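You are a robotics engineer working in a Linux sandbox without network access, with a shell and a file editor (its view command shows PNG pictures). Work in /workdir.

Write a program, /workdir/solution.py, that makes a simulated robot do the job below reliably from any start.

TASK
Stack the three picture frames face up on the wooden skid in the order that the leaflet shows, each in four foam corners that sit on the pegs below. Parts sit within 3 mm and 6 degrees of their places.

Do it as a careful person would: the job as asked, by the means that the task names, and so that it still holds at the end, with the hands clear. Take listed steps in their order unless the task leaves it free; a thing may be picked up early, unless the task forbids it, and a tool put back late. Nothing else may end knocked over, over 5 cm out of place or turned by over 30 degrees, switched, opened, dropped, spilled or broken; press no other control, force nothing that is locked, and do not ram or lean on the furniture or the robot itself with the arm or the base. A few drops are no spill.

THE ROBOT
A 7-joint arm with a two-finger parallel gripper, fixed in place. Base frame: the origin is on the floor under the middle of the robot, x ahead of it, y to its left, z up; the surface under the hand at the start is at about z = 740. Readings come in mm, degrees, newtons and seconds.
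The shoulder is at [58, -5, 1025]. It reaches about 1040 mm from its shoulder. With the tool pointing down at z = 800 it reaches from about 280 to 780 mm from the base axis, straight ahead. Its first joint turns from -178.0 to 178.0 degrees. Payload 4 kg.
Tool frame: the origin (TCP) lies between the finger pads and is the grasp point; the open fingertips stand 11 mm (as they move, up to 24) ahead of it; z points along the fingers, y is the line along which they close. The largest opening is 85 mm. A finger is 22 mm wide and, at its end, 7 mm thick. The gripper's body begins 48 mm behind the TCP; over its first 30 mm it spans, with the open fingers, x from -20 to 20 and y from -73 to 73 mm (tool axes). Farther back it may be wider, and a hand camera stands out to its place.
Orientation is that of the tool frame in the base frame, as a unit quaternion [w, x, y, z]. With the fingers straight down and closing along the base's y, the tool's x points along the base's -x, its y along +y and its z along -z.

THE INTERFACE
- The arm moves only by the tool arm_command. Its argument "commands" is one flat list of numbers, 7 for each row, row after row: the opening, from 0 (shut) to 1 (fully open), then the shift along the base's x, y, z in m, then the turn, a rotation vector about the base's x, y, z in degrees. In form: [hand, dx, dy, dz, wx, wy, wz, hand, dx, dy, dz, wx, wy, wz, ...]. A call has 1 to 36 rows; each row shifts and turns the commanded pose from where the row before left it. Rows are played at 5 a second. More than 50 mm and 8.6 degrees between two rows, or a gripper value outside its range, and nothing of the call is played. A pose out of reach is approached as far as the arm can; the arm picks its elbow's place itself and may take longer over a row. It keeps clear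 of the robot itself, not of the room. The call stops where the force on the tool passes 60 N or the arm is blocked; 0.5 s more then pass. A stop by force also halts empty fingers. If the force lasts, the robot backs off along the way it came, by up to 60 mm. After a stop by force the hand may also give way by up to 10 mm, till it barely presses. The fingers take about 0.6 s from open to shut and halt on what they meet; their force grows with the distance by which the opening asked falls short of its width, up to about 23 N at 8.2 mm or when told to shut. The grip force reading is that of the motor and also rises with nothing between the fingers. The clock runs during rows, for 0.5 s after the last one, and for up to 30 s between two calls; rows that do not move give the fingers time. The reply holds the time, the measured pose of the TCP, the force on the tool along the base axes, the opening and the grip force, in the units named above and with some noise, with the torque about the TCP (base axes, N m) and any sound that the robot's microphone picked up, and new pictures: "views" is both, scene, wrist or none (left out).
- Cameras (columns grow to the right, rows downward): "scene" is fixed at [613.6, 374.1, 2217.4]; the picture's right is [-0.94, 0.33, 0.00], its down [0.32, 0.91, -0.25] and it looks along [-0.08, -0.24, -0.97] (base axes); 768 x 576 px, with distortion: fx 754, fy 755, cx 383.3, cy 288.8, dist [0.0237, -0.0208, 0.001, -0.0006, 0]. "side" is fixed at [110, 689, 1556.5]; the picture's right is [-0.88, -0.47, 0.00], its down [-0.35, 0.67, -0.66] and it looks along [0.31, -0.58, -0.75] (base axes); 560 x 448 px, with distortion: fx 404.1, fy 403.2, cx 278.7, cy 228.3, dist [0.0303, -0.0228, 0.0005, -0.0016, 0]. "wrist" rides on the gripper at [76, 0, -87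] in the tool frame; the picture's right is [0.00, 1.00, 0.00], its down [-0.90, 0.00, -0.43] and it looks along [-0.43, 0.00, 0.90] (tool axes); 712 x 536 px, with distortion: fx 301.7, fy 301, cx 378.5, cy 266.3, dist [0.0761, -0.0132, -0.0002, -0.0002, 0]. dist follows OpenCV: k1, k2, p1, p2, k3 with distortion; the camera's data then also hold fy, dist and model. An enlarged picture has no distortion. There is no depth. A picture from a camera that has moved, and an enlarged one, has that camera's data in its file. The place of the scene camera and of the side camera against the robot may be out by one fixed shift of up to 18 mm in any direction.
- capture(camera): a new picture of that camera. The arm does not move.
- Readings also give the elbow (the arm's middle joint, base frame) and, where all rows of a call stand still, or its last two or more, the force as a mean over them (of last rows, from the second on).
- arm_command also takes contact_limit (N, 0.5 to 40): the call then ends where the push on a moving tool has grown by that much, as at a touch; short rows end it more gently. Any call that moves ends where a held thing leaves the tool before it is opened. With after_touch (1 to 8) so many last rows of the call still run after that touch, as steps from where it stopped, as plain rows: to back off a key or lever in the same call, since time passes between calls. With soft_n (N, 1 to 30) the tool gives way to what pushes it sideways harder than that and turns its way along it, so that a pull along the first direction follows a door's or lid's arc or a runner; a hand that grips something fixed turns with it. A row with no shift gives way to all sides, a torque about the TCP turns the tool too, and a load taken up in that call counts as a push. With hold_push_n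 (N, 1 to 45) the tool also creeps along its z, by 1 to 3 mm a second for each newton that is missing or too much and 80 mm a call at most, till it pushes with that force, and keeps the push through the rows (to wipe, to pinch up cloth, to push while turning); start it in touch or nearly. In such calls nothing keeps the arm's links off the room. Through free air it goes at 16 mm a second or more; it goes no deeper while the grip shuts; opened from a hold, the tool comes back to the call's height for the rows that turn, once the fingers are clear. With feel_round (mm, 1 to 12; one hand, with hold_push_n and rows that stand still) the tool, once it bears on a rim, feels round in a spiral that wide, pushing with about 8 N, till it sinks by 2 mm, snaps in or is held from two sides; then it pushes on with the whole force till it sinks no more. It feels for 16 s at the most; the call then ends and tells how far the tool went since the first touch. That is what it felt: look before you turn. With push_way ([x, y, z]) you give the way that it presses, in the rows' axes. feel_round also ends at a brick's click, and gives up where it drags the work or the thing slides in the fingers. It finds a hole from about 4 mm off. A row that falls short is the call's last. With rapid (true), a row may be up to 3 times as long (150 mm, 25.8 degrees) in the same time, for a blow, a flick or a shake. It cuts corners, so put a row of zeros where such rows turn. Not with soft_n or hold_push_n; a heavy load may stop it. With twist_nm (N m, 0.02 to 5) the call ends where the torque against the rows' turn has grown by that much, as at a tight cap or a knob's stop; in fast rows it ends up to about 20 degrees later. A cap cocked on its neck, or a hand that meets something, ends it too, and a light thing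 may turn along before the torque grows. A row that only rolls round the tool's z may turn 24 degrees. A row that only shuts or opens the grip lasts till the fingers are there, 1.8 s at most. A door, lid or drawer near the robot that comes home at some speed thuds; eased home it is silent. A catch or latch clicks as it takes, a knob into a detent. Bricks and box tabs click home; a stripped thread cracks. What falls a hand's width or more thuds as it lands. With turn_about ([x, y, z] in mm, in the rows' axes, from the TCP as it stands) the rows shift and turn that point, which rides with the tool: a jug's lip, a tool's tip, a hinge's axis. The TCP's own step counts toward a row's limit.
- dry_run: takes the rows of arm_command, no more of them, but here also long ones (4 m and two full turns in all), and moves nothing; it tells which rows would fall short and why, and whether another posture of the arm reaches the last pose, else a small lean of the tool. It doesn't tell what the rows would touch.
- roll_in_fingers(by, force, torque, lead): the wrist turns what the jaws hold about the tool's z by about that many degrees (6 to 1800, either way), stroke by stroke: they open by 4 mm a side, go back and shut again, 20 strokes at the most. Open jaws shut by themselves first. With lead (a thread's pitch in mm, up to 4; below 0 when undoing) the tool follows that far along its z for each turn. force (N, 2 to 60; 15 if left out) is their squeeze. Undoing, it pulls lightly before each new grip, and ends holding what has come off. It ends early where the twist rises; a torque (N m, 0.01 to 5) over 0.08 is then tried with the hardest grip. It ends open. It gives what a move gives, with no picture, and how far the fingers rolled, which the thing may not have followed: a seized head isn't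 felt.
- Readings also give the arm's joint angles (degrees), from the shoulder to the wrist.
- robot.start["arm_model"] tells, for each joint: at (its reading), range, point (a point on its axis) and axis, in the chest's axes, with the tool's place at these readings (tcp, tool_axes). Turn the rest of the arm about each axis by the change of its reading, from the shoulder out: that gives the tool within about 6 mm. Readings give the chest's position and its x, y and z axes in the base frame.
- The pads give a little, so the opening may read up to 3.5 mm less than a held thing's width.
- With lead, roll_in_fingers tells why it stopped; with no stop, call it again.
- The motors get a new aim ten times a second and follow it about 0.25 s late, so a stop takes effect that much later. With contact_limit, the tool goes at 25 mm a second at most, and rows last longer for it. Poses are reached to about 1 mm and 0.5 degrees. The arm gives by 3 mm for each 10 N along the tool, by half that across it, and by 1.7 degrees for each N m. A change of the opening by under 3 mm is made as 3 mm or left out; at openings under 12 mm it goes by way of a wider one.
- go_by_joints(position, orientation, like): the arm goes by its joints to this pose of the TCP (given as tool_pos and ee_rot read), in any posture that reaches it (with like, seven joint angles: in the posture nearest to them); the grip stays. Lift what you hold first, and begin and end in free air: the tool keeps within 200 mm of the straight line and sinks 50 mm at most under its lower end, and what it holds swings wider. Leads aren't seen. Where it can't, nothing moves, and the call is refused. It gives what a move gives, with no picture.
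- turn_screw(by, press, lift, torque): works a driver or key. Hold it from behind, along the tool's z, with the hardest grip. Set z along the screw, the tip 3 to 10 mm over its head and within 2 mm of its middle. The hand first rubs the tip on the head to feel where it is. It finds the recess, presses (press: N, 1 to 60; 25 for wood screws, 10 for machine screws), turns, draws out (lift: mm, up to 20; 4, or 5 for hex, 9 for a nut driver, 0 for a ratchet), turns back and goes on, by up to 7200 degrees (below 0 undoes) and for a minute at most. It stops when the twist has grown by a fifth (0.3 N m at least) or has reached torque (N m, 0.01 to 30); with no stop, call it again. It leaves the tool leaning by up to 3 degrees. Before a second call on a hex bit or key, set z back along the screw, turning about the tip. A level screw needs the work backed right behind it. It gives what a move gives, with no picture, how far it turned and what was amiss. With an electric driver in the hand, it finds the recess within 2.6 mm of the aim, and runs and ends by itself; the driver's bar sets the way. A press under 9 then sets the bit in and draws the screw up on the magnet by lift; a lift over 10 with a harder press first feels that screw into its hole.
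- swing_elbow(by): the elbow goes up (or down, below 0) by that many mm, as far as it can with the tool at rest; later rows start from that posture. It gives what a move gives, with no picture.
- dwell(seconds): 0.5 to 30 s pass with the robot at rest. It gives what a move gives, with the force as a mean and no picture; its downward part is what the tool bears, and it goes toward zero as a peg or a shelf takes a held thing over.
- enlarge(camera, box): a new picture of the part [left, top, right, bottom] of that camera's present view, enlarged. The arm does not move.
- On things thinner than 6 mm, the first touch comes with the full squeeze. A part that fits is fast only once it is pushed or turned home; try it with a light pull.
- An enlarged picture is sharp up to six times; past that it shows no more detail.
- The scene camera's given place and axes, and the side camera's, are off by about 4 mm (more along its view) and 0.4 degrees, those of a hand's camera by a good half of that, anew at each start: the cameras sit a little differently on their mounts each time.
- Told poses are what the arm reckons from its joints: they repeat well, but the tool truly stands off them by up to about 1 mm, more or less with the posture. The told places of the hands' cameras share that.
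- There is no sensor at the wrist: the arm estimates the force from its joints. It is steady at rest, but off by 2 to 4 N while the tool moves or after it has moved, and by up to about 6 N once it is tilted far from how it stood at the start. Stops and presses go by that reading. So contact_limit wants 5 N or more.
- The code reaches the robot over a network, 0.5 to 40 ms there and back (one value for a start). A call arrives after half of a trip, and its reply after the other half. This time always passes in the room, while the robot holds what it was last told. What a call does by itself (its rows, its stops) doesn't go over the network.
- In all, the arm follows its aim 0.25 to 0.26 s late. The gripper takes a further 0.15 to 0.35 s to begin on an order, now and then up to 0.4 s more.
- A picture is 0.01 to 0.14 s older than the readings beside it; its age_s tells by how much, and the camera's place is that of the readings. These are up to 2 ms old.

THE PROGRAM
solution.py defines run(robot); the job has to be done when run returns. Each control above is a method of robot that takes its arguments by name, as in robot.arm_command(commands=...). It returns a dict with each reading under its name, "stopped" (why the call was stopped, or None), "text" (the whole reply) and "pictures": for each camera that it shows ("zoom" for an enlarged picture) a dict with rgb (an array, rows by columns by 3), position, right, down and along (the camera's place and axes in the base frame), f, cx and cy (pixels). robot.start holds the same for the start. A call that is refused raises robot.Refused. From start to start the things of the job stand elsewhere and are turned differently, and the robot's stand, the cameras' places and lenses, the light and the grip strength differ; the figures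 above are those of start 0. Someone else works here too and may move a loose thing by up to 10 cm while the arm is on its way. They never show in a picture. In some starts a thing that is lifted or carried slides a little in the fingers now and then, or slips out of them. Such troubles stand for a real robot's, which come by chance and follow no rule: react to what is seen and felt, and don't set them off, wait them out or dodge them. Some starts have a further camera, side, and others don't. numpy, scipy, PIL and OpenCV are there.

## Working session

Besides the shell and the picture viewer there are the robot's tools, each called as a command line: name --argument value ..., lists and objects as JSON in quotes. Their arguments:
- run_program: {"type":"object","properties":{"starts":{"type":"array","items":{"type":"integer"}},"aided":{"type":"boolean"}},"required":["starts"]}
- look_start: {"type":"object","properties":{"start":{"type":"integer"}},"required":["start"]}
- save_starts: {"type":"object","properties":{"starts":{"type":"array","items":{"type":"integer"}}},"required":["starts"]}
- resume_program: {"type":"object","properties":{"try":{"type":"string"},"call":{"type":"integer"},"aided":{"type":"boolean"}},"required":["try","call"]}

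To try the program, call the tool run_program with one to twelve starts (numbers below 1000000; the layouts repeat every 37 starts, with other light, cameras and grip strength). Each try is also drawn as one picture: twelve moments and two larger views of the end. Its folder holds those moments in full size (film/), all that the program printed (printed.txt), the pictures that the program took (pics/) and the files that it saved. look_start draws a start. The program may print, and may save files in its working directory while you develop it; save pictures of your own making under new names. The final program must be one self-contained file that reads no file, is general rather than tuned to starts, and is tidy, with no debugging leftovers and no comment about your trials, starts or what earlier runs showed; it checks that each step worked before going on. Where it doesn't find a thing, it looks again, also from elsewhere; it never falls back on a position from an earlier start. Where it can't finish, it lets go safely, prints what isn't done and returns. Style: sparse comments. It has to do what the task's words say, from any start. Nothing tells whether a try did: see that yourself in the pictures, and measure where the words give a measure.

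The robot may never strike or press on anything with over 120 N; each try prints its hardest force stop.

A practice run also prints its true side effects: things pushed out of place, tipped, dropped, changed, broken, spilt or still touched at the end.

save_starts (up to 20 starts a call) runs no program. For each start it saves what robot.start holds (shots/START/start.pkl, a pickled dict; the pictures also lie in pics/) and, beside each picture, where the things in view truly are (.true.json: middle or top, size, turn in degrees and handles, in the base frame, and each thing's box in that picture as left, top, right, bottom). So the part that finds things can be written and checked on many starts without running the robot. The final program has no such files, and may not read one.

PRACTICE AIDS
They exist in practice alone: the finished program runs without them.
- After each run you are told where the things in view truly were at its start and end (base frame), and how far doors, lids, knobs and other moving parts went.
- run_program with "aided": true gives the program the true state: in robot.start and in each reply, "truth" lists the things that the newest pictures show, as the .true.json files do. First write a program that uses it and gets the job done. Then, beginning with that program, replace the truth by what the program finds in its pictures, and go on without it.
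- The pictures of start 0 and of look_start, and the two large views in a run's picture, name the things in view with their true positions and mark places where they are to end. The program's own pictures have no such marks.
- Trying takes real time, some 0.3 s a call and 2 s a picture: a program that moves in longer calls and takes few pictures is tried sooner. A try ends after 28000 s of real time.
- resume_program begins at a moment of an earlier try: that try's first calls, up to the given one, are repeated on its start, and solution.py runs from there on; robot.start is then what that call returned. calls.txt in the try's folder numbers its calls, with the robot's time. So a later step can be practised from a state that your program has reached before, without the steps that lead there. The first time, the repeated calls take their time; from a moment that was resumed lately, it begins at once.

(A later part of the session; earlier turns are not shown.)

```bash
cd /workdir && cat src/h_job.py
```

```text
# ---------------------------------------------------------------- the job

LIFT, HOVER = 60.0, 54.0
JUST_OVER = {CORNER: 12.0, FRAME: 28.0}
AIMS = [(0, 0), (0, 0), (-1, 0), (1, 0), (0, 1), (0, -1)]
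TOUCH = 6.0
STEEPEST = 58.0
FAR, SKEWS = 850.0, (15, -15, 25, -25, 33, -33)
PATIENCE = 10

Plan = collections.namedtuple("Plan", "grasp tool slot helps")


def hover_over(seat, in_hand, shape):
    """The tool pose from which one picture shows both the held part and its seat."""
    tool = seat @ inverse(in_hand)
    return shifted(tool, HOVER * UP - (45 if shape is CORNER else 25) * unit(tool[:3, 0] * [1, 1, 0]))


def next_rest(shape, in_hand, width):
    """The best side on which the hand can set down a part that it holds like this."""
    for down, turns in RESTS[shape]:
        tool = resting(shape, down, np.zeros(3)) @ inverse(in_hand)
        if lean_of(tool) <= STEEPEST and apply(tool, hand_shape(round(width)).points)[:, 2].min() > 0:
            return down, turns, lean_of(tool)
    return None, 3, 0


def approaches(thing):
    """Grasps with their tool poses. A far corner may also be taken askew: the closing fingers turn it square."""
    grasps = GRASPS[thing.shape]
    yield from ((grasp, thing.T @ grasp.tool) for grasp in grasps)
    if thing.shape is CORNER and norm((thing.centre - SHOULDER)[:2]) > FAR:
        for skew, squared in zip(SKEWS, turned(thing.T, SKEWS, CORNER.middle)):
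            yield from ((grasp._replace(opening=WIDE_OPEN, cost=grasp.cost + 3 + abs(skew) / 3), squared @ grasp.tool)
                        for grasp in grasps if grasp.width == CORNER_WIDTH)


def are_alike(A, B):
    step = difference(A, B)
    return norm(step[:3]) < 12 and norm(step[3:]) < 25


class Job(Lookout):
    def options(self, thing, slots):
        """Grasps within reach, the best first. One without a slot serves to put the part down in a better way."""
        found = []
        turns = nearest_rest(*thing.posed)[1]
        for grasp, tool in approaches(thing):
            if lean_of(tool) > STEEPEST or joints_for(tool) is None:
                continue
            cost = (sum(map(strain, [*way_out(tool)[::2], shifted(tool, LIFT * UP)]))
                    + grasp.cost + lean_of(tool) / 6 + norm(difference(self.arm.tool, tool)[3:]) / 120
                    + 8 * sum(are_alike(tool, tried) for tried in thing.tried_grips))
            in_hand = inverse(grasp.tool)
            if lean_of(grasp.tool) <= 21:
                for slot in slots:
                    seat = self.stack.T @ slot
                    total = cost + strain(seat @ grasp.tool) + strain(hover_over(seat, in_hand, thing.shape))
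                    found.append((total, Plan(grasp, tool, slot, True)))
            _, after, lean = next_rest(thing.shape, in_hand, grasp.width)
            helps = after < max(turns, 1)
            found.append((cost + 60 - 40 * helps + 20 * after + (lean / 20) ** 2, Plan(grasp, tool, None, helps)))
        return [plan for cost, plan in sorted(found, key=lambda item: item[0]) if cost < np.inf]

    def can_seat(self, part, grasp, in_hand, seat):
        wide, shut = hand_shape(round(grasp.opening)).points, hand_shape(round(grasp.width)).points
        others = self.obstacles(part)
        return (self.room(seat @ inverse(in_hand), wide, others) > 1.5
                and self.room(hover_over(seat, in_hand, part.shape), shut, others) > 8)

    def is_clear(self, thing, plan):
        grasp, tool, slot, _ = plan
        wide, shut = hand_shape(round(grasp.opening)).points, hand_shape(round(grasp.width)).points
        others = self.obstacles(thing)
        return (apply(tool, shut)[:, 2].min() > thing.bounds[:, 2].min() + 1.5
                and all(self.room(stop, wide, [thing.posed, *others]) > 2.5 for stop in way_out(tool))
                and self.room(shifted(tool, LIFT * UP), shut, others) > 2.5
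                and (slot is None or self.can_seat(thing, grasp, inverse(grasp.tool), self.stack.T @ slot)))

    def plan(self, thing, slots):
        points = apply(thing.T, thing.shape.points)
        if any(clearance(points + up * UP, self.obstacles(thing, self.leaflet)) < -5 for up in (15, 30, 45)):
            return None
        return next((plan for plan in self.options(thing, slots) if self.is_clear(thing, plan)), None)

    def choose(self, name, slots):
        """The next part to pick up, its plan and the slots it is wanted for. Strays on the stack come first."""
        strays = sorted(filter(self.is_on_stack, self.loose), key=lambda thing: -thing.centre[2])
        for thing in strays:
            wanted = slots if len(strays) == 1 and thing.name == name else []
            if plan := self.plan(thing, wanted):
                return thing, plan, wanted
        if strays and self.placed:
            self.loosen(self.placed[-1:])
            return self.choose(name, [])
        things = strays or sorted(self.named(name), key=lambda thing: (thing.doubt, len(thing.tried_grips),
                                                                       norm(thing.centre - self.stack.centre)))
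        for thing in things:
            if plan := self.plan(thing, slots):
                return thing, plan, slots
        for thing in things:
            thing.doubt = max(thing.doubt, 1)
        raise DeadEnd(f"no {title(name)} can be taken")

    def fetch(self, name, slots):
        """Picks up a part; returns the slot that it is held for, if any."""
        thing, plan, slots = self.choose(name, slots)
        for _ in range(4):
            aim = plan.tool
            try:
                self.arm.set_opening(plan.grasp.opening)
                self.travel(way_out(aim)[-1])
                self.scan()
                if thing in self.loose:
                    self.locate(thing)
                if thing.doubt or thing not in self.loose:
                    raise Trouble(f"the {title(thing.name)} is not where it was")
                plan = self.plan(thing, slots)
            finally:
                thing.tried_grips.append(aim)
            if not plan:
                break
            step = difference(self.arm.tool, way_out(plan.tool)[-1])
            if norm(step[:3]) < 30 and norm(step[3:]) < 20:
                self.take(thing, plan.grasp, plan.tool)
                return plan.slot
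        raise Trouble(f"the {title(thing.name)} cannot be taken as it lies")

    def take(self, thing, grasp, tool):
        self.arm.asked = grasp.opening
        self.move(way_out(tool)[-1:])
        self.move(way_out(tool)[1::-1], pace=5, contact_limit=TOUCH)
        if norm(difference(self.arm.tool, tool)[:3]) < 5:
            self.arm.set_opening(grasp.width + 4)
            self.arm.set_opening(grasp.grip)
            if self.arm.is_gripping() and abs(self.arm.opening - grasp.width) < 3.5:
                over = self.stack.bounds[:, 2].max() + 20 - thing.bounds[:, 2].min() if self.is_on_stack(thing) else 0
                self.loose.remove(thing)
                self.held, self.grasp, self.in_hand = thing, grasp, inverse(grasp.tool)
                thing.tried_grips = []
                self.move([shifted(self.arm.tool, max(LIFT, over) * UP)], pace=20)
                return
            self.arm.set_opening(grasp.opening)
        thing.doubt = 1
        self.move(way_out(self.arm.tool)[1:], pace=15)
        raise Trouble(f"the grip on the {title(thing.name)} failed")

    def held_bounds(self):
        return apply(self.arm.tool @ self.in_hand, self.held.shape.vertices)

    def held_view(self):
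        return self.arm.zoom(padded(self.held_bounds(), 8))

    def find_seat(self, slot):
        """Measures the held part and what it is to sit on; returns its pose when seated."""
        shape = self.held.shape
        wide = self.arm.look()
        close = wide if shape is FRAME else self.arm.zoom(
            padded(np.vstack([self.held_bounds(), apply(self.stack.T @ slot, shape.vertices)]), 8))
        if self.measure_held(close) is None:
            raise Trouble(f"the {title(self.held.name)} cannot be made out in the hand")
        before = self.stack.T
        if not self.measure_stack(wide) or gap_between(SKID, before, self.stack.T) > 8:
            return None
        if shape is FRAME:
            corners = [self.fit_placed(wide, part) for part in self.placed[-4:]]
            if any(fit.share > 0.2 and fit.support < 0.25 for fit in corners):
                raise Trouble("a corner for the frame is out of its place")
            return self.stack.T @ slot
        below, place = (SKID, pose()) if slot[2, 3] == 0 else (CORNER, shifted(slot, -CORNER_HEIGHT * UP))
        fit = refine(close, below, self.stack.T @ place, (2, 1), (1.5, 1.5, 0.7, 0.2, 0.2, 1), self.screens())
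        if fit.share > 0.1 and fit.support < 0.4:
            raise Trouble("the corner's seat does not look as it should")
        return fit.T @ inverse(place) @ slot

    def insert(self, slot):
        """Seats the held part; returns the tool pose from which it was lined up, and the seat."""
        for _ in range(8):
            if not self.can_seat(self.held, self.grasp, self.in_hand, self.stack.T @ slot):
                break
            hover = hover_over(self.stack.T @ slot, self.in_hand, self.held.shape)
            self.travel(hover)
            seat = self.find_seat(slot)
            if seat is None:
                self.find_stack()
            elif (gap_between(self.held.shape, hover, hover_over(seat, self.in_hand, self.held.shape)) < 15
                  and self.can_seat(self.held, self.grasp, self.in_hand, seat)):
                seat = self.line_up(seat, slot)
                if seat is not None and self.press_home(seat):
                    return hover, seat
                self.move([shifted(self.arm.tool, UP * (hover - self.arm.tool)[2, 3])], pace=20)
        raise Trouble(f"the {title(self.held.name)} does not go into its place")

    def line_up(self, seat, slot):
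        """Lowers the held part to just over its seat and measures again; returns the seat unless the part slid."""
        shape, goal = self.held.shape, seat @ inverse(self.in_hand)
        self.move([shifted(goal, HOVER * UP)], pace=20)
        if self.move([shifted(goal, JUST_OVER[shape] * UP)], pace=5, contact_limit=TOUCH):
            return None
        view = self.held_view()
        slid = self.measure_held(view)
        if slid is None or slid > 3.5:
            return None
        if shape is FRAME:
            # A frame has play in its corners, so it is centred on the skid itself.
            fit = refine(view, SKID, levelled(self.stack.T), (3, 1.5), (8, 8, 0.5, 0.2, 0.2, 4),
                         self.screens(self.stack) + self.stacked())
            shift = (fit.T @ slot - seat)[:3, 3] * [1, 1, 0]
            if fit.support > 0.5 and norm(shift) < 2:
                return shifted(seat, shift)
        return seat

    def press_home(self, seat):
        """Whether the held part went all the way down. Presses that fail are followed by ones a little aside."""
        shape = self.held.shape
        aside = rot("z", heading(self.arm.tool[:, 0]))[:, :2] @ AIMS[self.presses % len(AIMS)]
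        goal = shifted(seat, aside) @ inverse(self.in_hand)
        self.presses += 1
        self.arm.settle(shifted(goal, JUST_OVER[shape] * UP))
        self.check_hold()
        self.move([shifted(self.arm.tool, -UP * ((self.arm.tool - goal)[2, 3] + 2))], pace=3, contact_limit=TOUCH)
        if (self.arm.tool - goal)[2, 3] > 2.5:
            return False
        self.measure_held(self.held_view())
        return sits_at(shape, self.arm.tool @ self.in_hand, seat)

    def let_go(self):
        part, self.held = self.held, None
        part.T = self.arm.tool @ self.in_hand
        self.loose.append(part)
        self.arm.set_opening(self.grasp.opening)
        self.move([backed(self.arm.tool, 30), shifted(backed(self.arm.tool, 30), (HOVER - 30) * UP)], pace=15)
        return part

    def put(self, slot):
        hover, seat = self.insert(slot)
        part = self.let_go()
        self.move([hover])
        view = self.arm.zoom(padded(apply(seat, part.shape.vertices), 10))
        fit = max((refine(view, part.shape, seat, reaches, (3,) * 6, self.screens(part))
                   for reaches in ((2, 1), (5, 2.5, 1))), key=lambda fit: fit.support)
        if fit.support < 0.5 or not sits_at(part.shape, fit.T, seat):
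            part.T, part.doubt = fit.T, 1
            raise Trouble(f"the {title(part.name)} does not sit in its place")
        self.add_to_stack(part, slot)
        self.presses = 0

    def free_places(self, radius):
        """Spots with room for a part of that radius among the places where things stood, the handiest first."""
        grid = level_grid(self.stack.centre, 24, 25.0).reshape(-1, 3) + UP * (TABLE + BOARD / 2)
        grid = grid[self.off_ground(grid) < -0.65 * radius]
        obstacles = self.obstacles()
        spare = np.array([clearance(spot[None], obstacles, radius + 60) for spot in grid]) - radius
        cost = norm(grid - self.arm.tool[:3, 3]) + 2 * np.abs(norm((grid - SHOULDER)[:, :2]) - 540) - 6 * spare
        return grid[spare > -25][np.argsort(cost[spare > -25])]

    def can_rest(self, T):
        """Whether the held part can be left at this pose, and be taken from there to some purpose."""
        shape, wide = self.held.shape, hand_shape(round(self.grasp.opening)).points
        if (clearance(apply(T, shape.points), self.obstacles()) < 15
                or any(self.room(stop, wide, self.obstacles()) < 10 for stop in way_out(T @ inverse(self.in_hand)))):
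            return False
        plan = self.plan(Thing(shape, T, self.held.name), [])
        return plan is not None and plan.helps

    def resting_place(self):
        shape = self.held.shape
        down = next_rest(shape, self.in_hand, self.grasp.width)[0] or -(self.arm.tool @ self.in_hand)[2, :3]
        for spot in self.free_places(shape.radius)[:120:2]:
            tools = [T @ inverse(self.in_hand)
                     for T in turned(resting(shape, down, spot), range(0, 360, 20), shape.middle)]
            costs = [sum(map(strain, [*way_out(tool)[::2], shifted(tool, LIFT * UP)]))
                     + norm(difference(self.arm.tool, tool)[3:]) / 200 for tool in tools]
            for index in np.argsort(costs):
                if costs[index] < 3.5 and self.can_rest(tools[index] @ self.in_hand):
                    return tools[index]
        raise Trouble("there is no free place on the table")

    def set_down(self):
        """Puts the held part on a free spot."""
        for _ in range(4):
            tool = self.resting_place()
            self.travel(shifted(tool, LIFT * UP))
            self.scan()
            slid = self.measure_held(self.held_view()) or 0
            if slid < 4 and clearance(apply(tool, self.load_points()), self.obstacles()) > 8:
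                self.move([shifted(tool, -8 * UP)], pace=5, contact_limit=TOUCH)
                if (self.arm.tool - tool)[2, 3] < 15:
                    self.let_go()
                    return
                self.rise(LIFT)
        raise Trouble(f"the {title(self.held.name)} cannot be put down")

    def take_stock(self):
        """After a setback: finds what is missing and checks the stack."""
        place = self.arm.tool[:3, 3]
        self.rise(60)
        self.arm.set_opening(WIDE_OPEN)
        self.look_around(place)
        if not self.check_stack():
            self.look_around(self.stack.centre)
        self.loose = [thing for thing in self.loose if not thing.doubt or thing.name in self.missing()]

    def prepare(self):
        """Finds all things; returns the steps, each a part's name and the slots that suit it."""
        here = bearing(self.arm.tool[:3, 3])
        self.arm.follow([shifted(self.arm.tool, UP * max(0, 1070 - self.arm.tool[2, 3]))])
        self.arm.go_by_joints(self.arm.viewpoint(at_bearing(here, 480, TABLE), at_bearing(here, 480, 1150), here + 90))
        self.survey()
        if not self.stack:
            raise Trouble("the skid was not found")
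        self.ground = np.vstack([thing.bounds[:, :2] for thing in (*self.loose, self.stack) if not thing.doubt])
        steps = []
        for level, colour in enumerate(self.read_leaflet()):
            steps += [("corner", [slot]) for slot in corner_slots(level)]
            steps.append((colour, turned(frame_slot(level), (0, 180))))
        for _ in range(3):
            if self.calibrate():
                break
            self.find_stack()
        return steps

    def next_step(self, steps):
        """The first step that is not done; a loose part that is seen to sit in its slot counts as placed."""
        for name, slots in steps:
            if any(np.allclose(part.T[:3, 3], slots[0][:3, 3]) for part in self.placed):
                continue
            seated = [(thing, slot) for thing, slot in itertools.product(self.named(name), slots)
                      if not thing.doubt and sits_at(*thing.posed, self.stack.T @ slot)]
            if not seated:
                return name, slots
            self.add_to_stack(*seated[0])
        return None

    def work(self, steps):
        shaken, furthest, setbacks = False, 0, 0
        for _ in range(6 * len(steps)):
            try:
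                if self.held:
                    self.set_down()
                if shaken:
                    self.take_stock()
                    shaken = False
                if step := self.next_step(steps):
                    slot = self.fetch(*step)
                    if slot is not None:
                        self.put(slot)
                elif self.check_stack():
                    return
                else:
                    raise Trouble("a part has left its place")
            except Trouble as trouble:
                print(f"Setback: {trouble}.")
                shaken, setbacks = True, setbacks + (3 if isinstance(trouble, DeadEnd) else 1)
            if len(self.placed) > furthest:
                furthest, setbacks = len(self.placed), 0
            if setbacks > PATIENCE:
                break
        raise Trouble("there were too many setbacks")

    def stand_down(self):
        """Lets go safely and takes the hand away."""
        if self.held:
            with contextlib.suppress(Trouble):
                self.set_down()
        with contextlib.suppress(Trouble):
            if self.held:
                self.move([shifted(self.arm.tool, UP * (TABLE - self.held_bounds()[:, 2].min()))],
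                          pace=5, contact_limit=TOUCH)
                self.let_go()
            self.rise(80)


def run(robot):
    job = Job(Arm(robot))
    try:
        job.work(job.prepare())
        print("Done: the three frames are stacked.")
    except (Trouble, ArithmeticError, LookupError, ValueError) as trouble:
        job.stand_down()
        left = collections.Counter(PARTS) - collections.Counter(part.name for part in job.placed)
        print(f"Not done: {trouble}. Not in place:", ", ".join(f"{n} x {title(name)}" for name, n in left.items()))
```

```bash
cd /workdir && cat src/a_geom.py src/b_parts.py src/c_view.py
```

```text
"""Stacks three picture frames in foam corners on a skid, in the order of the leaflet.

Lengths are in mm, angles in degrees, poses are 4x4 matrices in the base frame.
"""
import collections
import contextlib
import functools
import itertools

import cv2
import numpy as np
from scipy.linalg import block_diag
from scipy.spatial import ConvexHull
from scipy.spatial.transform import Rotation

UP = np.array([0.0, 0.0, 1.0])


# ---------------------------------------------------------------- geometry

def rot(axis, angle):
    c, s = np.cos(np.radians(angle)), np.sin(np.radians(angle))
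    i, j = {"x": (1, 2), "y": (2, 0), "z": (0, 1)}[axis]
    R = np.eye(3)
    R[i, i], R[i, j], R[j, i], R[j, j] = c, -s, s, c
    return R


def from_rotvec(vector):
    return Rotation.from_rotvec(vector, degrees=True).as_matrix()


def to_rotvec(R):
    return Rotation.from_matrix(R).as_rotvec(degrees=True)


def pose(R=None, p=(0, 0, 0)):
    T = np.eye(4)
    if R is not None:
        T[:3, :3] = R
    T[:3, 3] = p
    return T


def inverse(T):
    return np.linalg.inv(T)


def apply(T, points):
    return np.asarray(points, float) @ T[:3, :3].T + T[:3, 3]


def shifted(T, by):
    return pose(T[:3, :3], T[:3, 3] + by)


def nudged(T, step):
    """T shifted by step[:3] and turned about its origin by step[3:], in base axes."""
    return pose(from_rotvec(step[3:]) @ T[:3, :3], T[:3, 3] + step[:3])


def difference(A, B):
    """The step that nudges A into B."""
    return np.r_[B[:3, 3] - A[:3, 3], to_rotvec(B[:3, :3] @ A[:3, :3].T)]


def norm(v):
    return np.linalg.norm(v, axis=-1)


def unit(v):
    return v / np.maximum(norm(v), 1e-9)[..., None]


def tilt_of(T):
    return np.degrees(np.arccos(np.clip(T[2, 2], -1, 1)))


def lean_of(T):
    """How far a tool leans from pointing straight down."""
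    return 180 - tilt_of(T)


def heading(v):
    return np.degrees(np.arctan2(v[1], v[0]))


def box(xs, ys, zs):
    return np.array(list(itertools.product(xs, ys, zs)), float)


def ring(x, y, z):
    return [(-x, -y, z), (x, -y, z), (x, y, z), (-x, y, z), (-x, -y, z)]


class Shape:
    """Convex solids, sample points along their edges, and the extra berth that the hand gives them."""

    def __init__(self, spacing=3.0, berth=0.0):
        self.spacing, self.berth = spacing, berth
        self.solids, self.hulls, self.balls = [], [], []
        self.vertices = np.zeros((0, 3))
        self.points = np.zeros((0, 3))
        self.tangents = np.zeros((0, 3))
        self.weights = np.zeros(0)

    def add_solid(self, vertices):
        self.solids.append(np.unique(ConvexHull(vertices).equations.round(6), axis=0))
        self.hulls.append(vertices)
        self.balls.append((vertices.mean(axis=0), norm(vertices - vertices.mean(axis=0)).max()))
        self.vertices = np.vstack([self.vertices, vertices])

    def add_samples(self, points, tangents, weight):
        self.points = np.vstack([self.points, points])
        self.tangents = np.vstack([self.tangents, np.broadcast_to(tangents, points.shape)])
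        self.weights = np.r_[self.weights, np.broadcast_to(weight, len(points))]

    def add_edges(self, chain, weight=1.0):
        chain = np.array(chain, float)
        for a, b in zip(chain, chain[1:]):
            count = max(1, int(norm(b - a) / self.spacing))
            along = (np.arange(count)[:, None] + 0.75) / (count + 0.5)
            self.add_samples(a + along * (b - a), unit(b - a), weight)

    def add_circle(self, centre, radius, weight):
        angles = np.arange(12) * np.pi / 6
        spokes = np.c_[np.cos(angles), np.sin(angles), 0 * angles]
        self.add_samples(spokes * radius + centre, np.cross(UP, spokes), weight)
        return spokes * radius + centre

    def add_peg(self, x, y, z):
        foot = self.add_circle((x, y, z), PEG_RADIUS, 0.3)
        tip = self.add_circle((x, y, z + PEG_HEIGHT), PEG_TIP_RADIUS, 0.6)
        self.add_solid(np.vstack([foot, foot + UP * PEG_SHANK, tip]))

    def add_shape(self, other, T, with_edges):
        back = inverse(T)
        self.solids += [planes @ back for planes in other.solids]
        self.hulls += [apply(T, hull) for hull in other.hulls]
        self.balls += [(apply(T, centre), radius) for centre, radius in other.balls]
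        self.vertices = np.vstack([self.vertices, apply(T, other.vertices)])
        if with_edges:
            self.add_samples(apply(T, other.points), other.tangents @ T[:3, :3].T, other.weights)

    def middle(self):
        return (self.vertices.min(axis=0) + self.vertices.max(axis=0)) / 2

    def radius(self):
        return norm(self.vertices - self.middle).max()

    def hides(self, points, eye):
        """Which points are hidden from the eye; both are in the shape's own frame."""
        hidden = np.zeros(len(points), bool)
        rays = unit(points - eye)
        for planes, (centre, radius) in zip(self.solids, self.balls):
            near = ~hidden & ((rays @ (centre - eye)) ** 2 > norm(centre - eye) ** 2 - radius ** 2)
            if near.any():
                start = points[near] @ planes[:, :3].T + planes[:, 3] + 0.05
                slope = (eye - points[near]) @ planes[:, :3].T + 1e-9
                enters = np.where(slope < 0, -start / slope, 0).max(axis=1).clip(min=0)
                leaves = np.where(slope > 0, -start / slope, 1).min(axis=1).clip(max=1)
                hidden[near] = enters < leaves
        return hidden

    def distance(self, points):
        """A lower bound of each point's distance from the shape, negative inside."""
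        return np.min([(points @ s[:, :3].T + s[:, 3]).max(axis=1) for s in self.solids], axis=0)


# ---------------------------------------------------------------- the parts

TABLE, BOARD = 740.0, 6.0
PEG_RADIUS, PEG_TIP_RADIUS, PEG_SHANK, PEG_HEIGHT = 3.9, 2.6, 3.0, 7.1
CORNER_WIDTH, CORNER_HEIGHT, CORNER_FLOOR = 48.0, 31.0, 14.0
CORNER_PEGS = [(-16.5, 11.0), (11.0, -16.5)]
ROUNDING = 0.2
BAR_WIDTH = 22.0
SKID_HEIGHT = 27.0
LEAFLET_LEAN = 60.0
LEAFLET_STEPS = [(134, 244), (0, 156), (-136, 69)]
COLOURS = ("black", "red", "gold")
PARTS = [*COLOURS, *["corner"] * 12]


def title(name):
    return f"{name} frame" if name in COLOURS else name


def corner_shape():
    """Origin under the middle; the walls stand along -x and -y."""
    shape = Shape(2.5)
    h, top, floor = CORNER_WIDTH / 2 - ROUNDING, CORNER_HEIGHT - ROUNDING, CORNER_FLOOR
    wall, rim, bevel = -9.2, -11.3, 25.7
    shape.add_solid(box((-h, h), (-h, h), (0, floor)))
    section = [(-h, 0), (wall, 0), (wall, bevel), (rim, top), (-h, top)]
    for order, peg in zip(([0, 1, 2], [1, 0, 2]), CORNER_PEGS):
        shape.add_solid(np.array([(x, y, z) for x, z in section for y in (-h, h)])[:, order])
        for weight, chain in (
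                (1.0, [(-h, -h, top), (-h, h, top), (rim, h, top), (wall, h, bevel), (wall, h, floor), (h, h, floor)]),
                (1.0, [(-h, h, 0), (-h, h, top)]),
                (0.8, [(-h, -h, 0), (-h, h, 0), (h, h, 0)]),
                (0.3, [(rim, rim, top), (rim, h, top)]),
                (0.2, [(wall, wall, floor), (wall, h, floor)])):
            shape.add_edges(np.array(chain)[:, order], weight)
        shape.add_peg(*peg, CORNER_HEIGHT)
        shape.add_circle((*peg, 0), 4.4, 0.8)
    shape.add_edges([(-h, -h, 0), (-h, -h, top)])
    shape.add_edges([(h, h, 0), (h, h, floor)])
    return shape


def frame_shape():
    """Origin under the middle, face up, the long bars along x."""
    shape = Shape(5.0)
    for section in ([(0, 0), (0, 15), (1, 16), (7, 16), (9, 14), (9, 0)],
                    [(8, 0), (8, 14), (BAR_WIDTH, 10.5), (BAR_WIDTH, 0)]):
        for k in range(4):
            shape.add_solid(np.array([ring(80 - d, 60 - d, z)[k + j] for d, z in section for j in (0, 1)]))
    for inset, z, weight in ((0, 0, 0.6), (0, 15, 1.0), (1, 16, 0.3), (7, 16, 0.6), (9, 14, 0.6),
                             (17, 12, 0.4), (BAR_WIDTH, 11, 1.0), (BAR_WIDTH, 0, 0.3)):
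        shape.add_edges(ring(80 - inset, 60 - inset, z), weight)
    return shape


def corner_slots(level):
    """The four corner poses of a level, in the skid's frame."""
    return [pose(rot("z", 90 * k), point) for k, point in enumerate(ring(71.8, 51.8, level * CORNER_HEIGHT)[:4])]


def frame_slot(level):
    return pose(p=(0, 0, level * CORNER_HEIGHT + CORNER_FLOOR))


def skid_shape():
    """Origin in the middle of the deck."""
    shape = Shape(4.0)
    shape.add_solid(box((-105, 105), (-85, 85), (-SKID_HEIGHT, 0)))
    shape.add_edges(ring(105, 85, 0))
    for slot, peg in itertools.product(corner_slots(0), CORNER_PEGS):
        shape.add_peg(*apply(slot, (*peg, 0)))
    return shape


def on_sheet(right, up):
    """Leaflet frame: origin in the middle of its foot, x away from the reader, y to the reader's left."""
    right, up = np.broadcast_arrays(right, up)
    return np.stack([up, -right, 0 * up], axis=-1) @ rot("y", -LEAFLET_LEAN).T


def leaflet_shape():
    shape = Shape(10.0, berth=9.0)
    sheet = on_sheet([-212, 212, 212, -212, -212], [0, 0, 303, 303, 0])
    shape.add_solid(np.vstack([sheet, box([300], (-212, 212), [0])]))
    shape.add_edges(sheet)
    return shape


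def column_shape():
    """The robot's own base."""
    shape = Shape()
    shape.add_solid(np.array([rot("z", angle) @ (65, 0, z) for angle in range(0, 360, 45) for z in (-300, 70)]))
    return shape


CORNER, FRAME, SKID, LEAFLET, COLUMN = corner_shape(), frame_shape(), skid_shape(), leaflet_shape(), column_shape()

# Points inside the parts, at which their colours are read.
CORES = {CORNER: np.vstack([box(*[(-18, -9, 0, 9, 18)] * 2, [7]), box([-18], (-18, -6, 6, 18), (16, 25)),
                            box((-6, 6, 18), [-18], (16, 25))]),
         FRAME: np.vstack([np.linspace(a, b, 20) for inset in (5, 9, 13, 17)
                           for a, b in itertools.pairwise(ring(80 - inset, 60 - inset, 15 - inset / 4))])}

# The sides on which a part can lie, each with the number of turns that bring it upright.
RESTS = {CORNER: [((0, 0, -1), 0), ((-1, 0, 0), 1), ((0, -1, 0), 1), ((1, 0, 0), 1), ((0, 1, 0), 1),
                  ((-0.16, -0.16, 0.97), 2), ((0.37, 0.37, 0.85), 2)],
         FRAME: [((0, 0, -1), 0)]}


def finger_reach(opening):
    """How far the fingertips stand ahead of the TCP."""
    return float(np.interp(opening, [0, 14, 30, 48, 62, 85], [24.2, 24.2, 23.2, 21.3, 18.0, 10.6]))


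@functools.lru_cache(maxsize=None)
def hand_shape(opening):
    """The hand in the tool frame; its samples are points to test for clearance."""
    shape = Shape()
    gap, tip = opening / 2, finger_reach(opening)
    knuckle = 58 + 0.18 * opening
    sections = [(11, gap, gap + 7.5, tip), (11, gap, gap + 13, tip - 19), (14, gap, gap + 22, tip - 38),
                (20, gap * 0.7, knuckle, -52), (20, 0, knuckle, -85)]
    solids = [box((-20, 20), (-40, 40), (-85, -48)), box((-38, 38), (-43, 43), (-140, -78)),
              box((-65, -35), (-25, 25), (-135, -68)), box((30, 85), (-47, 47), (-180, -135))]
    for side, pair in itertools.product((-1, 1), zip(sections, sections[1:])):
        solids.append(np.vstack([box((-x, x), (side * near, side * far), [z]) for x, near, far, z in pair]))
    for solid in solids:
        shape.add_solid(solid)
    camera = box((60, 105), (-18, 18), (-125, -80))
    for solid in [*solids, camera]:
        shape.add_samples(filled_box(solid), UP, 1.0)
    for z in np.linspace(-350, -135, 8):
        shape.add_circle((0, 0, z), 52, 1.0)
    return shape


def filled_box(vertices):
    """A lattice over a solid that is given by its eight vertices in binary order."""
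    count = 5 if np.ptp(vertices, axis=0).max() > 60 else 4
    shares = np.linspace(0, 1, count)
    blend = np.c_[1 - shares, shares]
    lattice = np.einsum("ai,bj,ck,ijkd->abcd", blend, blend, blend, vertices.reshape(2, 2, 2, 3))
    outer = np.ones((count,) * 3, bool)
    outer[1:-1, 1:-1, 1:-1] = False
    return lattice[outer]


# ---------------------------------------------------------------- pictures

NARROWING = np.array([0.6, 0.5, 0.4, 0.3, 0.25, 0.2])


def told_camera(picture):
    axes = np.array([picture["right"], picture["down"], picture["along"]], float).T
    return pose(Rotation.from_matrix(axes).as_matrix(), picture["position"])


class View:
    """A picture with its camera; blockers are (shape, pose) pairs that stand in the way."""

    def __init__(self, picture, camera, blockers=()):
        self.rgb = np.ascontiguousarray(picture["rgb"], np.uint8)
        self.height, self.width = self.rgb.shape[:2]
        self.focal = np.array([picture["f"], picture.get("fy") or picture["f"]], float)
        self.centre = np.array([picture["cx"], picture["cy"]], float)
        self.dist = np.array(picture["dist"], float) if "dist" in picture else np.zeros(5)
        self.camera = camera
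        self.blockers = list(blockers)
        r, g, b = cv2.split(np.log(self.rgb.astype(np.float32) + 20))
        self.tones = cv2.merge([(r + g + b) / 3, r - g, 0.7 * (b - g)])

    @property
    def eye(self):
        return self.camera[:3, 3]

    def project(self, points):
        local = (points - self.eye) @ self.camera[:3, :3]
        depth = np.maximum(local[..., 2], 1e-3)
        x, y = (local[..., 0] / depth).clip(-9, 9), (local[..., 1] / depth).clip(-9, 9)
        if self.dist.any():
            k1, k2, p1, p2, k3 = self.dist
            r2 = np.minimum(x * x + y * y, 3.0)
            gain = 1 + r2 * (k1 + r2 * (k2 + r2 * k3))
            x, y = (x * gain + 2 * p1 * x * y + p2 * (r2 + 2 * x * x),
                    y * gain + p1 * (r2 + 2 * y * y) + 2 * p2 * x * y)
        return np.stack([x, y], axis=-1) * self.focal + self.centre

    def contains(self, pixels, border=3):
        u, v = pixels[..., 0], pixels[..., 1]
        return (u > border) & (v > border) & (u < self.width - 1 - border) & (v < self.height - 1 - border)

    def sees(self, points, others=()):
        seen = self.contains(self.project(points))
        for shape, T in [*self.blockers, *others]:
            back = inverse(T)
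            seen[seen] = ~shape.hides(apply(back, points[seen]), apply(back, self.eye))
        return seen

    def pixel_size(self, point):
        return max((point - self.eye) @ self.camera[:3, 2], 30.0) / self.focal[0]

    def sample(self, image, points):
        pixels = self.project(points).astype(np.float32)
        values = cv2.remap(image, pixels.reshape(len(pixels), -1, 2), None, cv2.INTER_LINEAR,
                           borderMode=cv2.BORDER_REPLICATE)
        return values.reshape(points.shape[:-1] + image.shape[2:])


class EdgeMatch:
    """The picture edges that lie within reach of a posed shape's visible edge samples."""

    def __init__(self, view, shape, T, reach, others=()):
        points = apply(T, shape.points)
        tangents = shape.tangents @ T[:3, :3].T
        across = np.cross(unit(points - view.eye), tangents)
        keep = view.sees(points, [(shape, T), *others]) & (norm(across) > 0.3)
        self.view, self.local, self.weights = view, shape.points[keep], shape.weights[keep]
        self.share = self.weights.sum() / shape.weights.sum()
        self.pixel = view.pixel_size(points[keep].mean(axis=0) if keep.any() else T[:3, 3])
        self.planes, self.strength = np.zeros((0, 1, 3)), np.zeros((0, 1))
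        if keep.any():
            self.scan(points[keep], tangents[keep], unit(across[keep]), reach)

    def scan(self, points, tangents, across, reach):
        step = max(0.6 * self.pixel, reach / 25)
        half = max(int(reach / step) + 4, 16)
        offsets = np.arange(-half, half + 1) * step
        smear = np.linspace(-1, 1, 5) * max(0.5, 1.5 * self.pixel)
        grid = (points[:, None, None] + offsets[:, None, None] * across[:, None, None]
                + smear[:, None] * tangents[:, None, None])
        profile = self.view.sample(self.view.tones, grid).mean(axis=2)
        slope = norm(profile[:, 4:] + 2 * profile[:, 3:-1] - 2 * profile[:, 1:-3] - profile[:, :-4]) / 3
        before, here, after = slope[:, :-2], slope[:, 1:-1], slope[:, 2:]
        grain = 2 * np.percentile(slope, 30, axis=1, keepdims=True) + 0.004
        peaks = (here >= before) & (here > after) & (np.abs(offsets[3:-3]) <= reach + step)
        height = np.where(peaks, here - grain, 0).clip(min=0)
        fraction = (before - after) / np.minimum(2 * (before - 2 * here + after), -1e-9)
        best = np.argsort(-height, axis=1)[:, :4]
        found = np.take_along_axis(offsets[3:-3] + step * fraction.clip(-1, 1), best, axis=1)
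        height = np.take_along_axis(height, best, axis=1)
        self.strength = height / (height + 0.04)
        rays = points[:, None] + found[..., None] * across[:, None] - self.view.eye
        self.planes = unit(np.cross(rays, tangents[:, None])) @ self.view.camera[:3, :3]

    def pair(self, T, spread):
        """For each sample: its place, its edge's sight plane, the miss and the trust in it."""
        points = apply(T, self.local)
        planes = self.planes @ self.view.camera[:3, :3].T
        misses = np.einsum("nkj,nj->nk", planes, points - self.view.eye)
        trust = self.strength * np.exp(-0.5 * (misses / max(spread, 0.6 * self.pixel)) ** 2)
        pick = np.arange(len(points)), trust.argmax(axis=1)
        return points, planes[pick], misses[pick], trust[pick]

    def support(self, T):
        trust = self.pair(T, 0.5)[3]
        return float(trust @ self.weights / (self.weights.sum() + 3))


def pose_slopes(points, planes, T):
    return np.c_[planes, np.radians(np.cross(points - T[:3, 3], planes))]


def squashed(T, along, share):
    return T @ pose(np.eye(3) - share * np.outer(along, along))


Fit = collections.namedtuple("Fit", "shape T support share")


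def refine(view, shape, T, reaches, slack, others=(), axes=np.eye(3), soft=np.zeros(3)):
    """Pulls a pose onto the picture's edges.

    slack is how far it may be off along and about the axes; the shape may be squashed along soft.
    """
    prior, squash = T, 0.0
    to_axes = block_diag(axes.T, axes.T, 1)
    stiffness = to_axes.T @ np.diag(1 / np.square([*slack, 0.04])) @ to_axes
    for reach in reaches:
        match = EdgeMatch(view, shape, squashed(T, soft, squash), reach, others)
        for spread in NARROWING * reach:
            points, planes, misses, trust = match.pair(squashed(T, soft, squash), spread)
            J = np.c_[pose_slopes(points, planes, T), -(planes @ T[:3, :3] @ soft) * (match.local @ soft)]
            weighted = J.T * trust * match.weights / (2 * max(spread, 0.6 * match.pixel)) ** 2
            step = np.linalg.solve(weighted @ J + stiffness,
                                   stiffness @ [*difference(T, prior), -squash] - weighted @ misses)
            T, squash = nudged(T, step[:6]), squash + step[6]
    return Fit(shape, T, match.support(squashed(T, soft, squash)), match.share)
```

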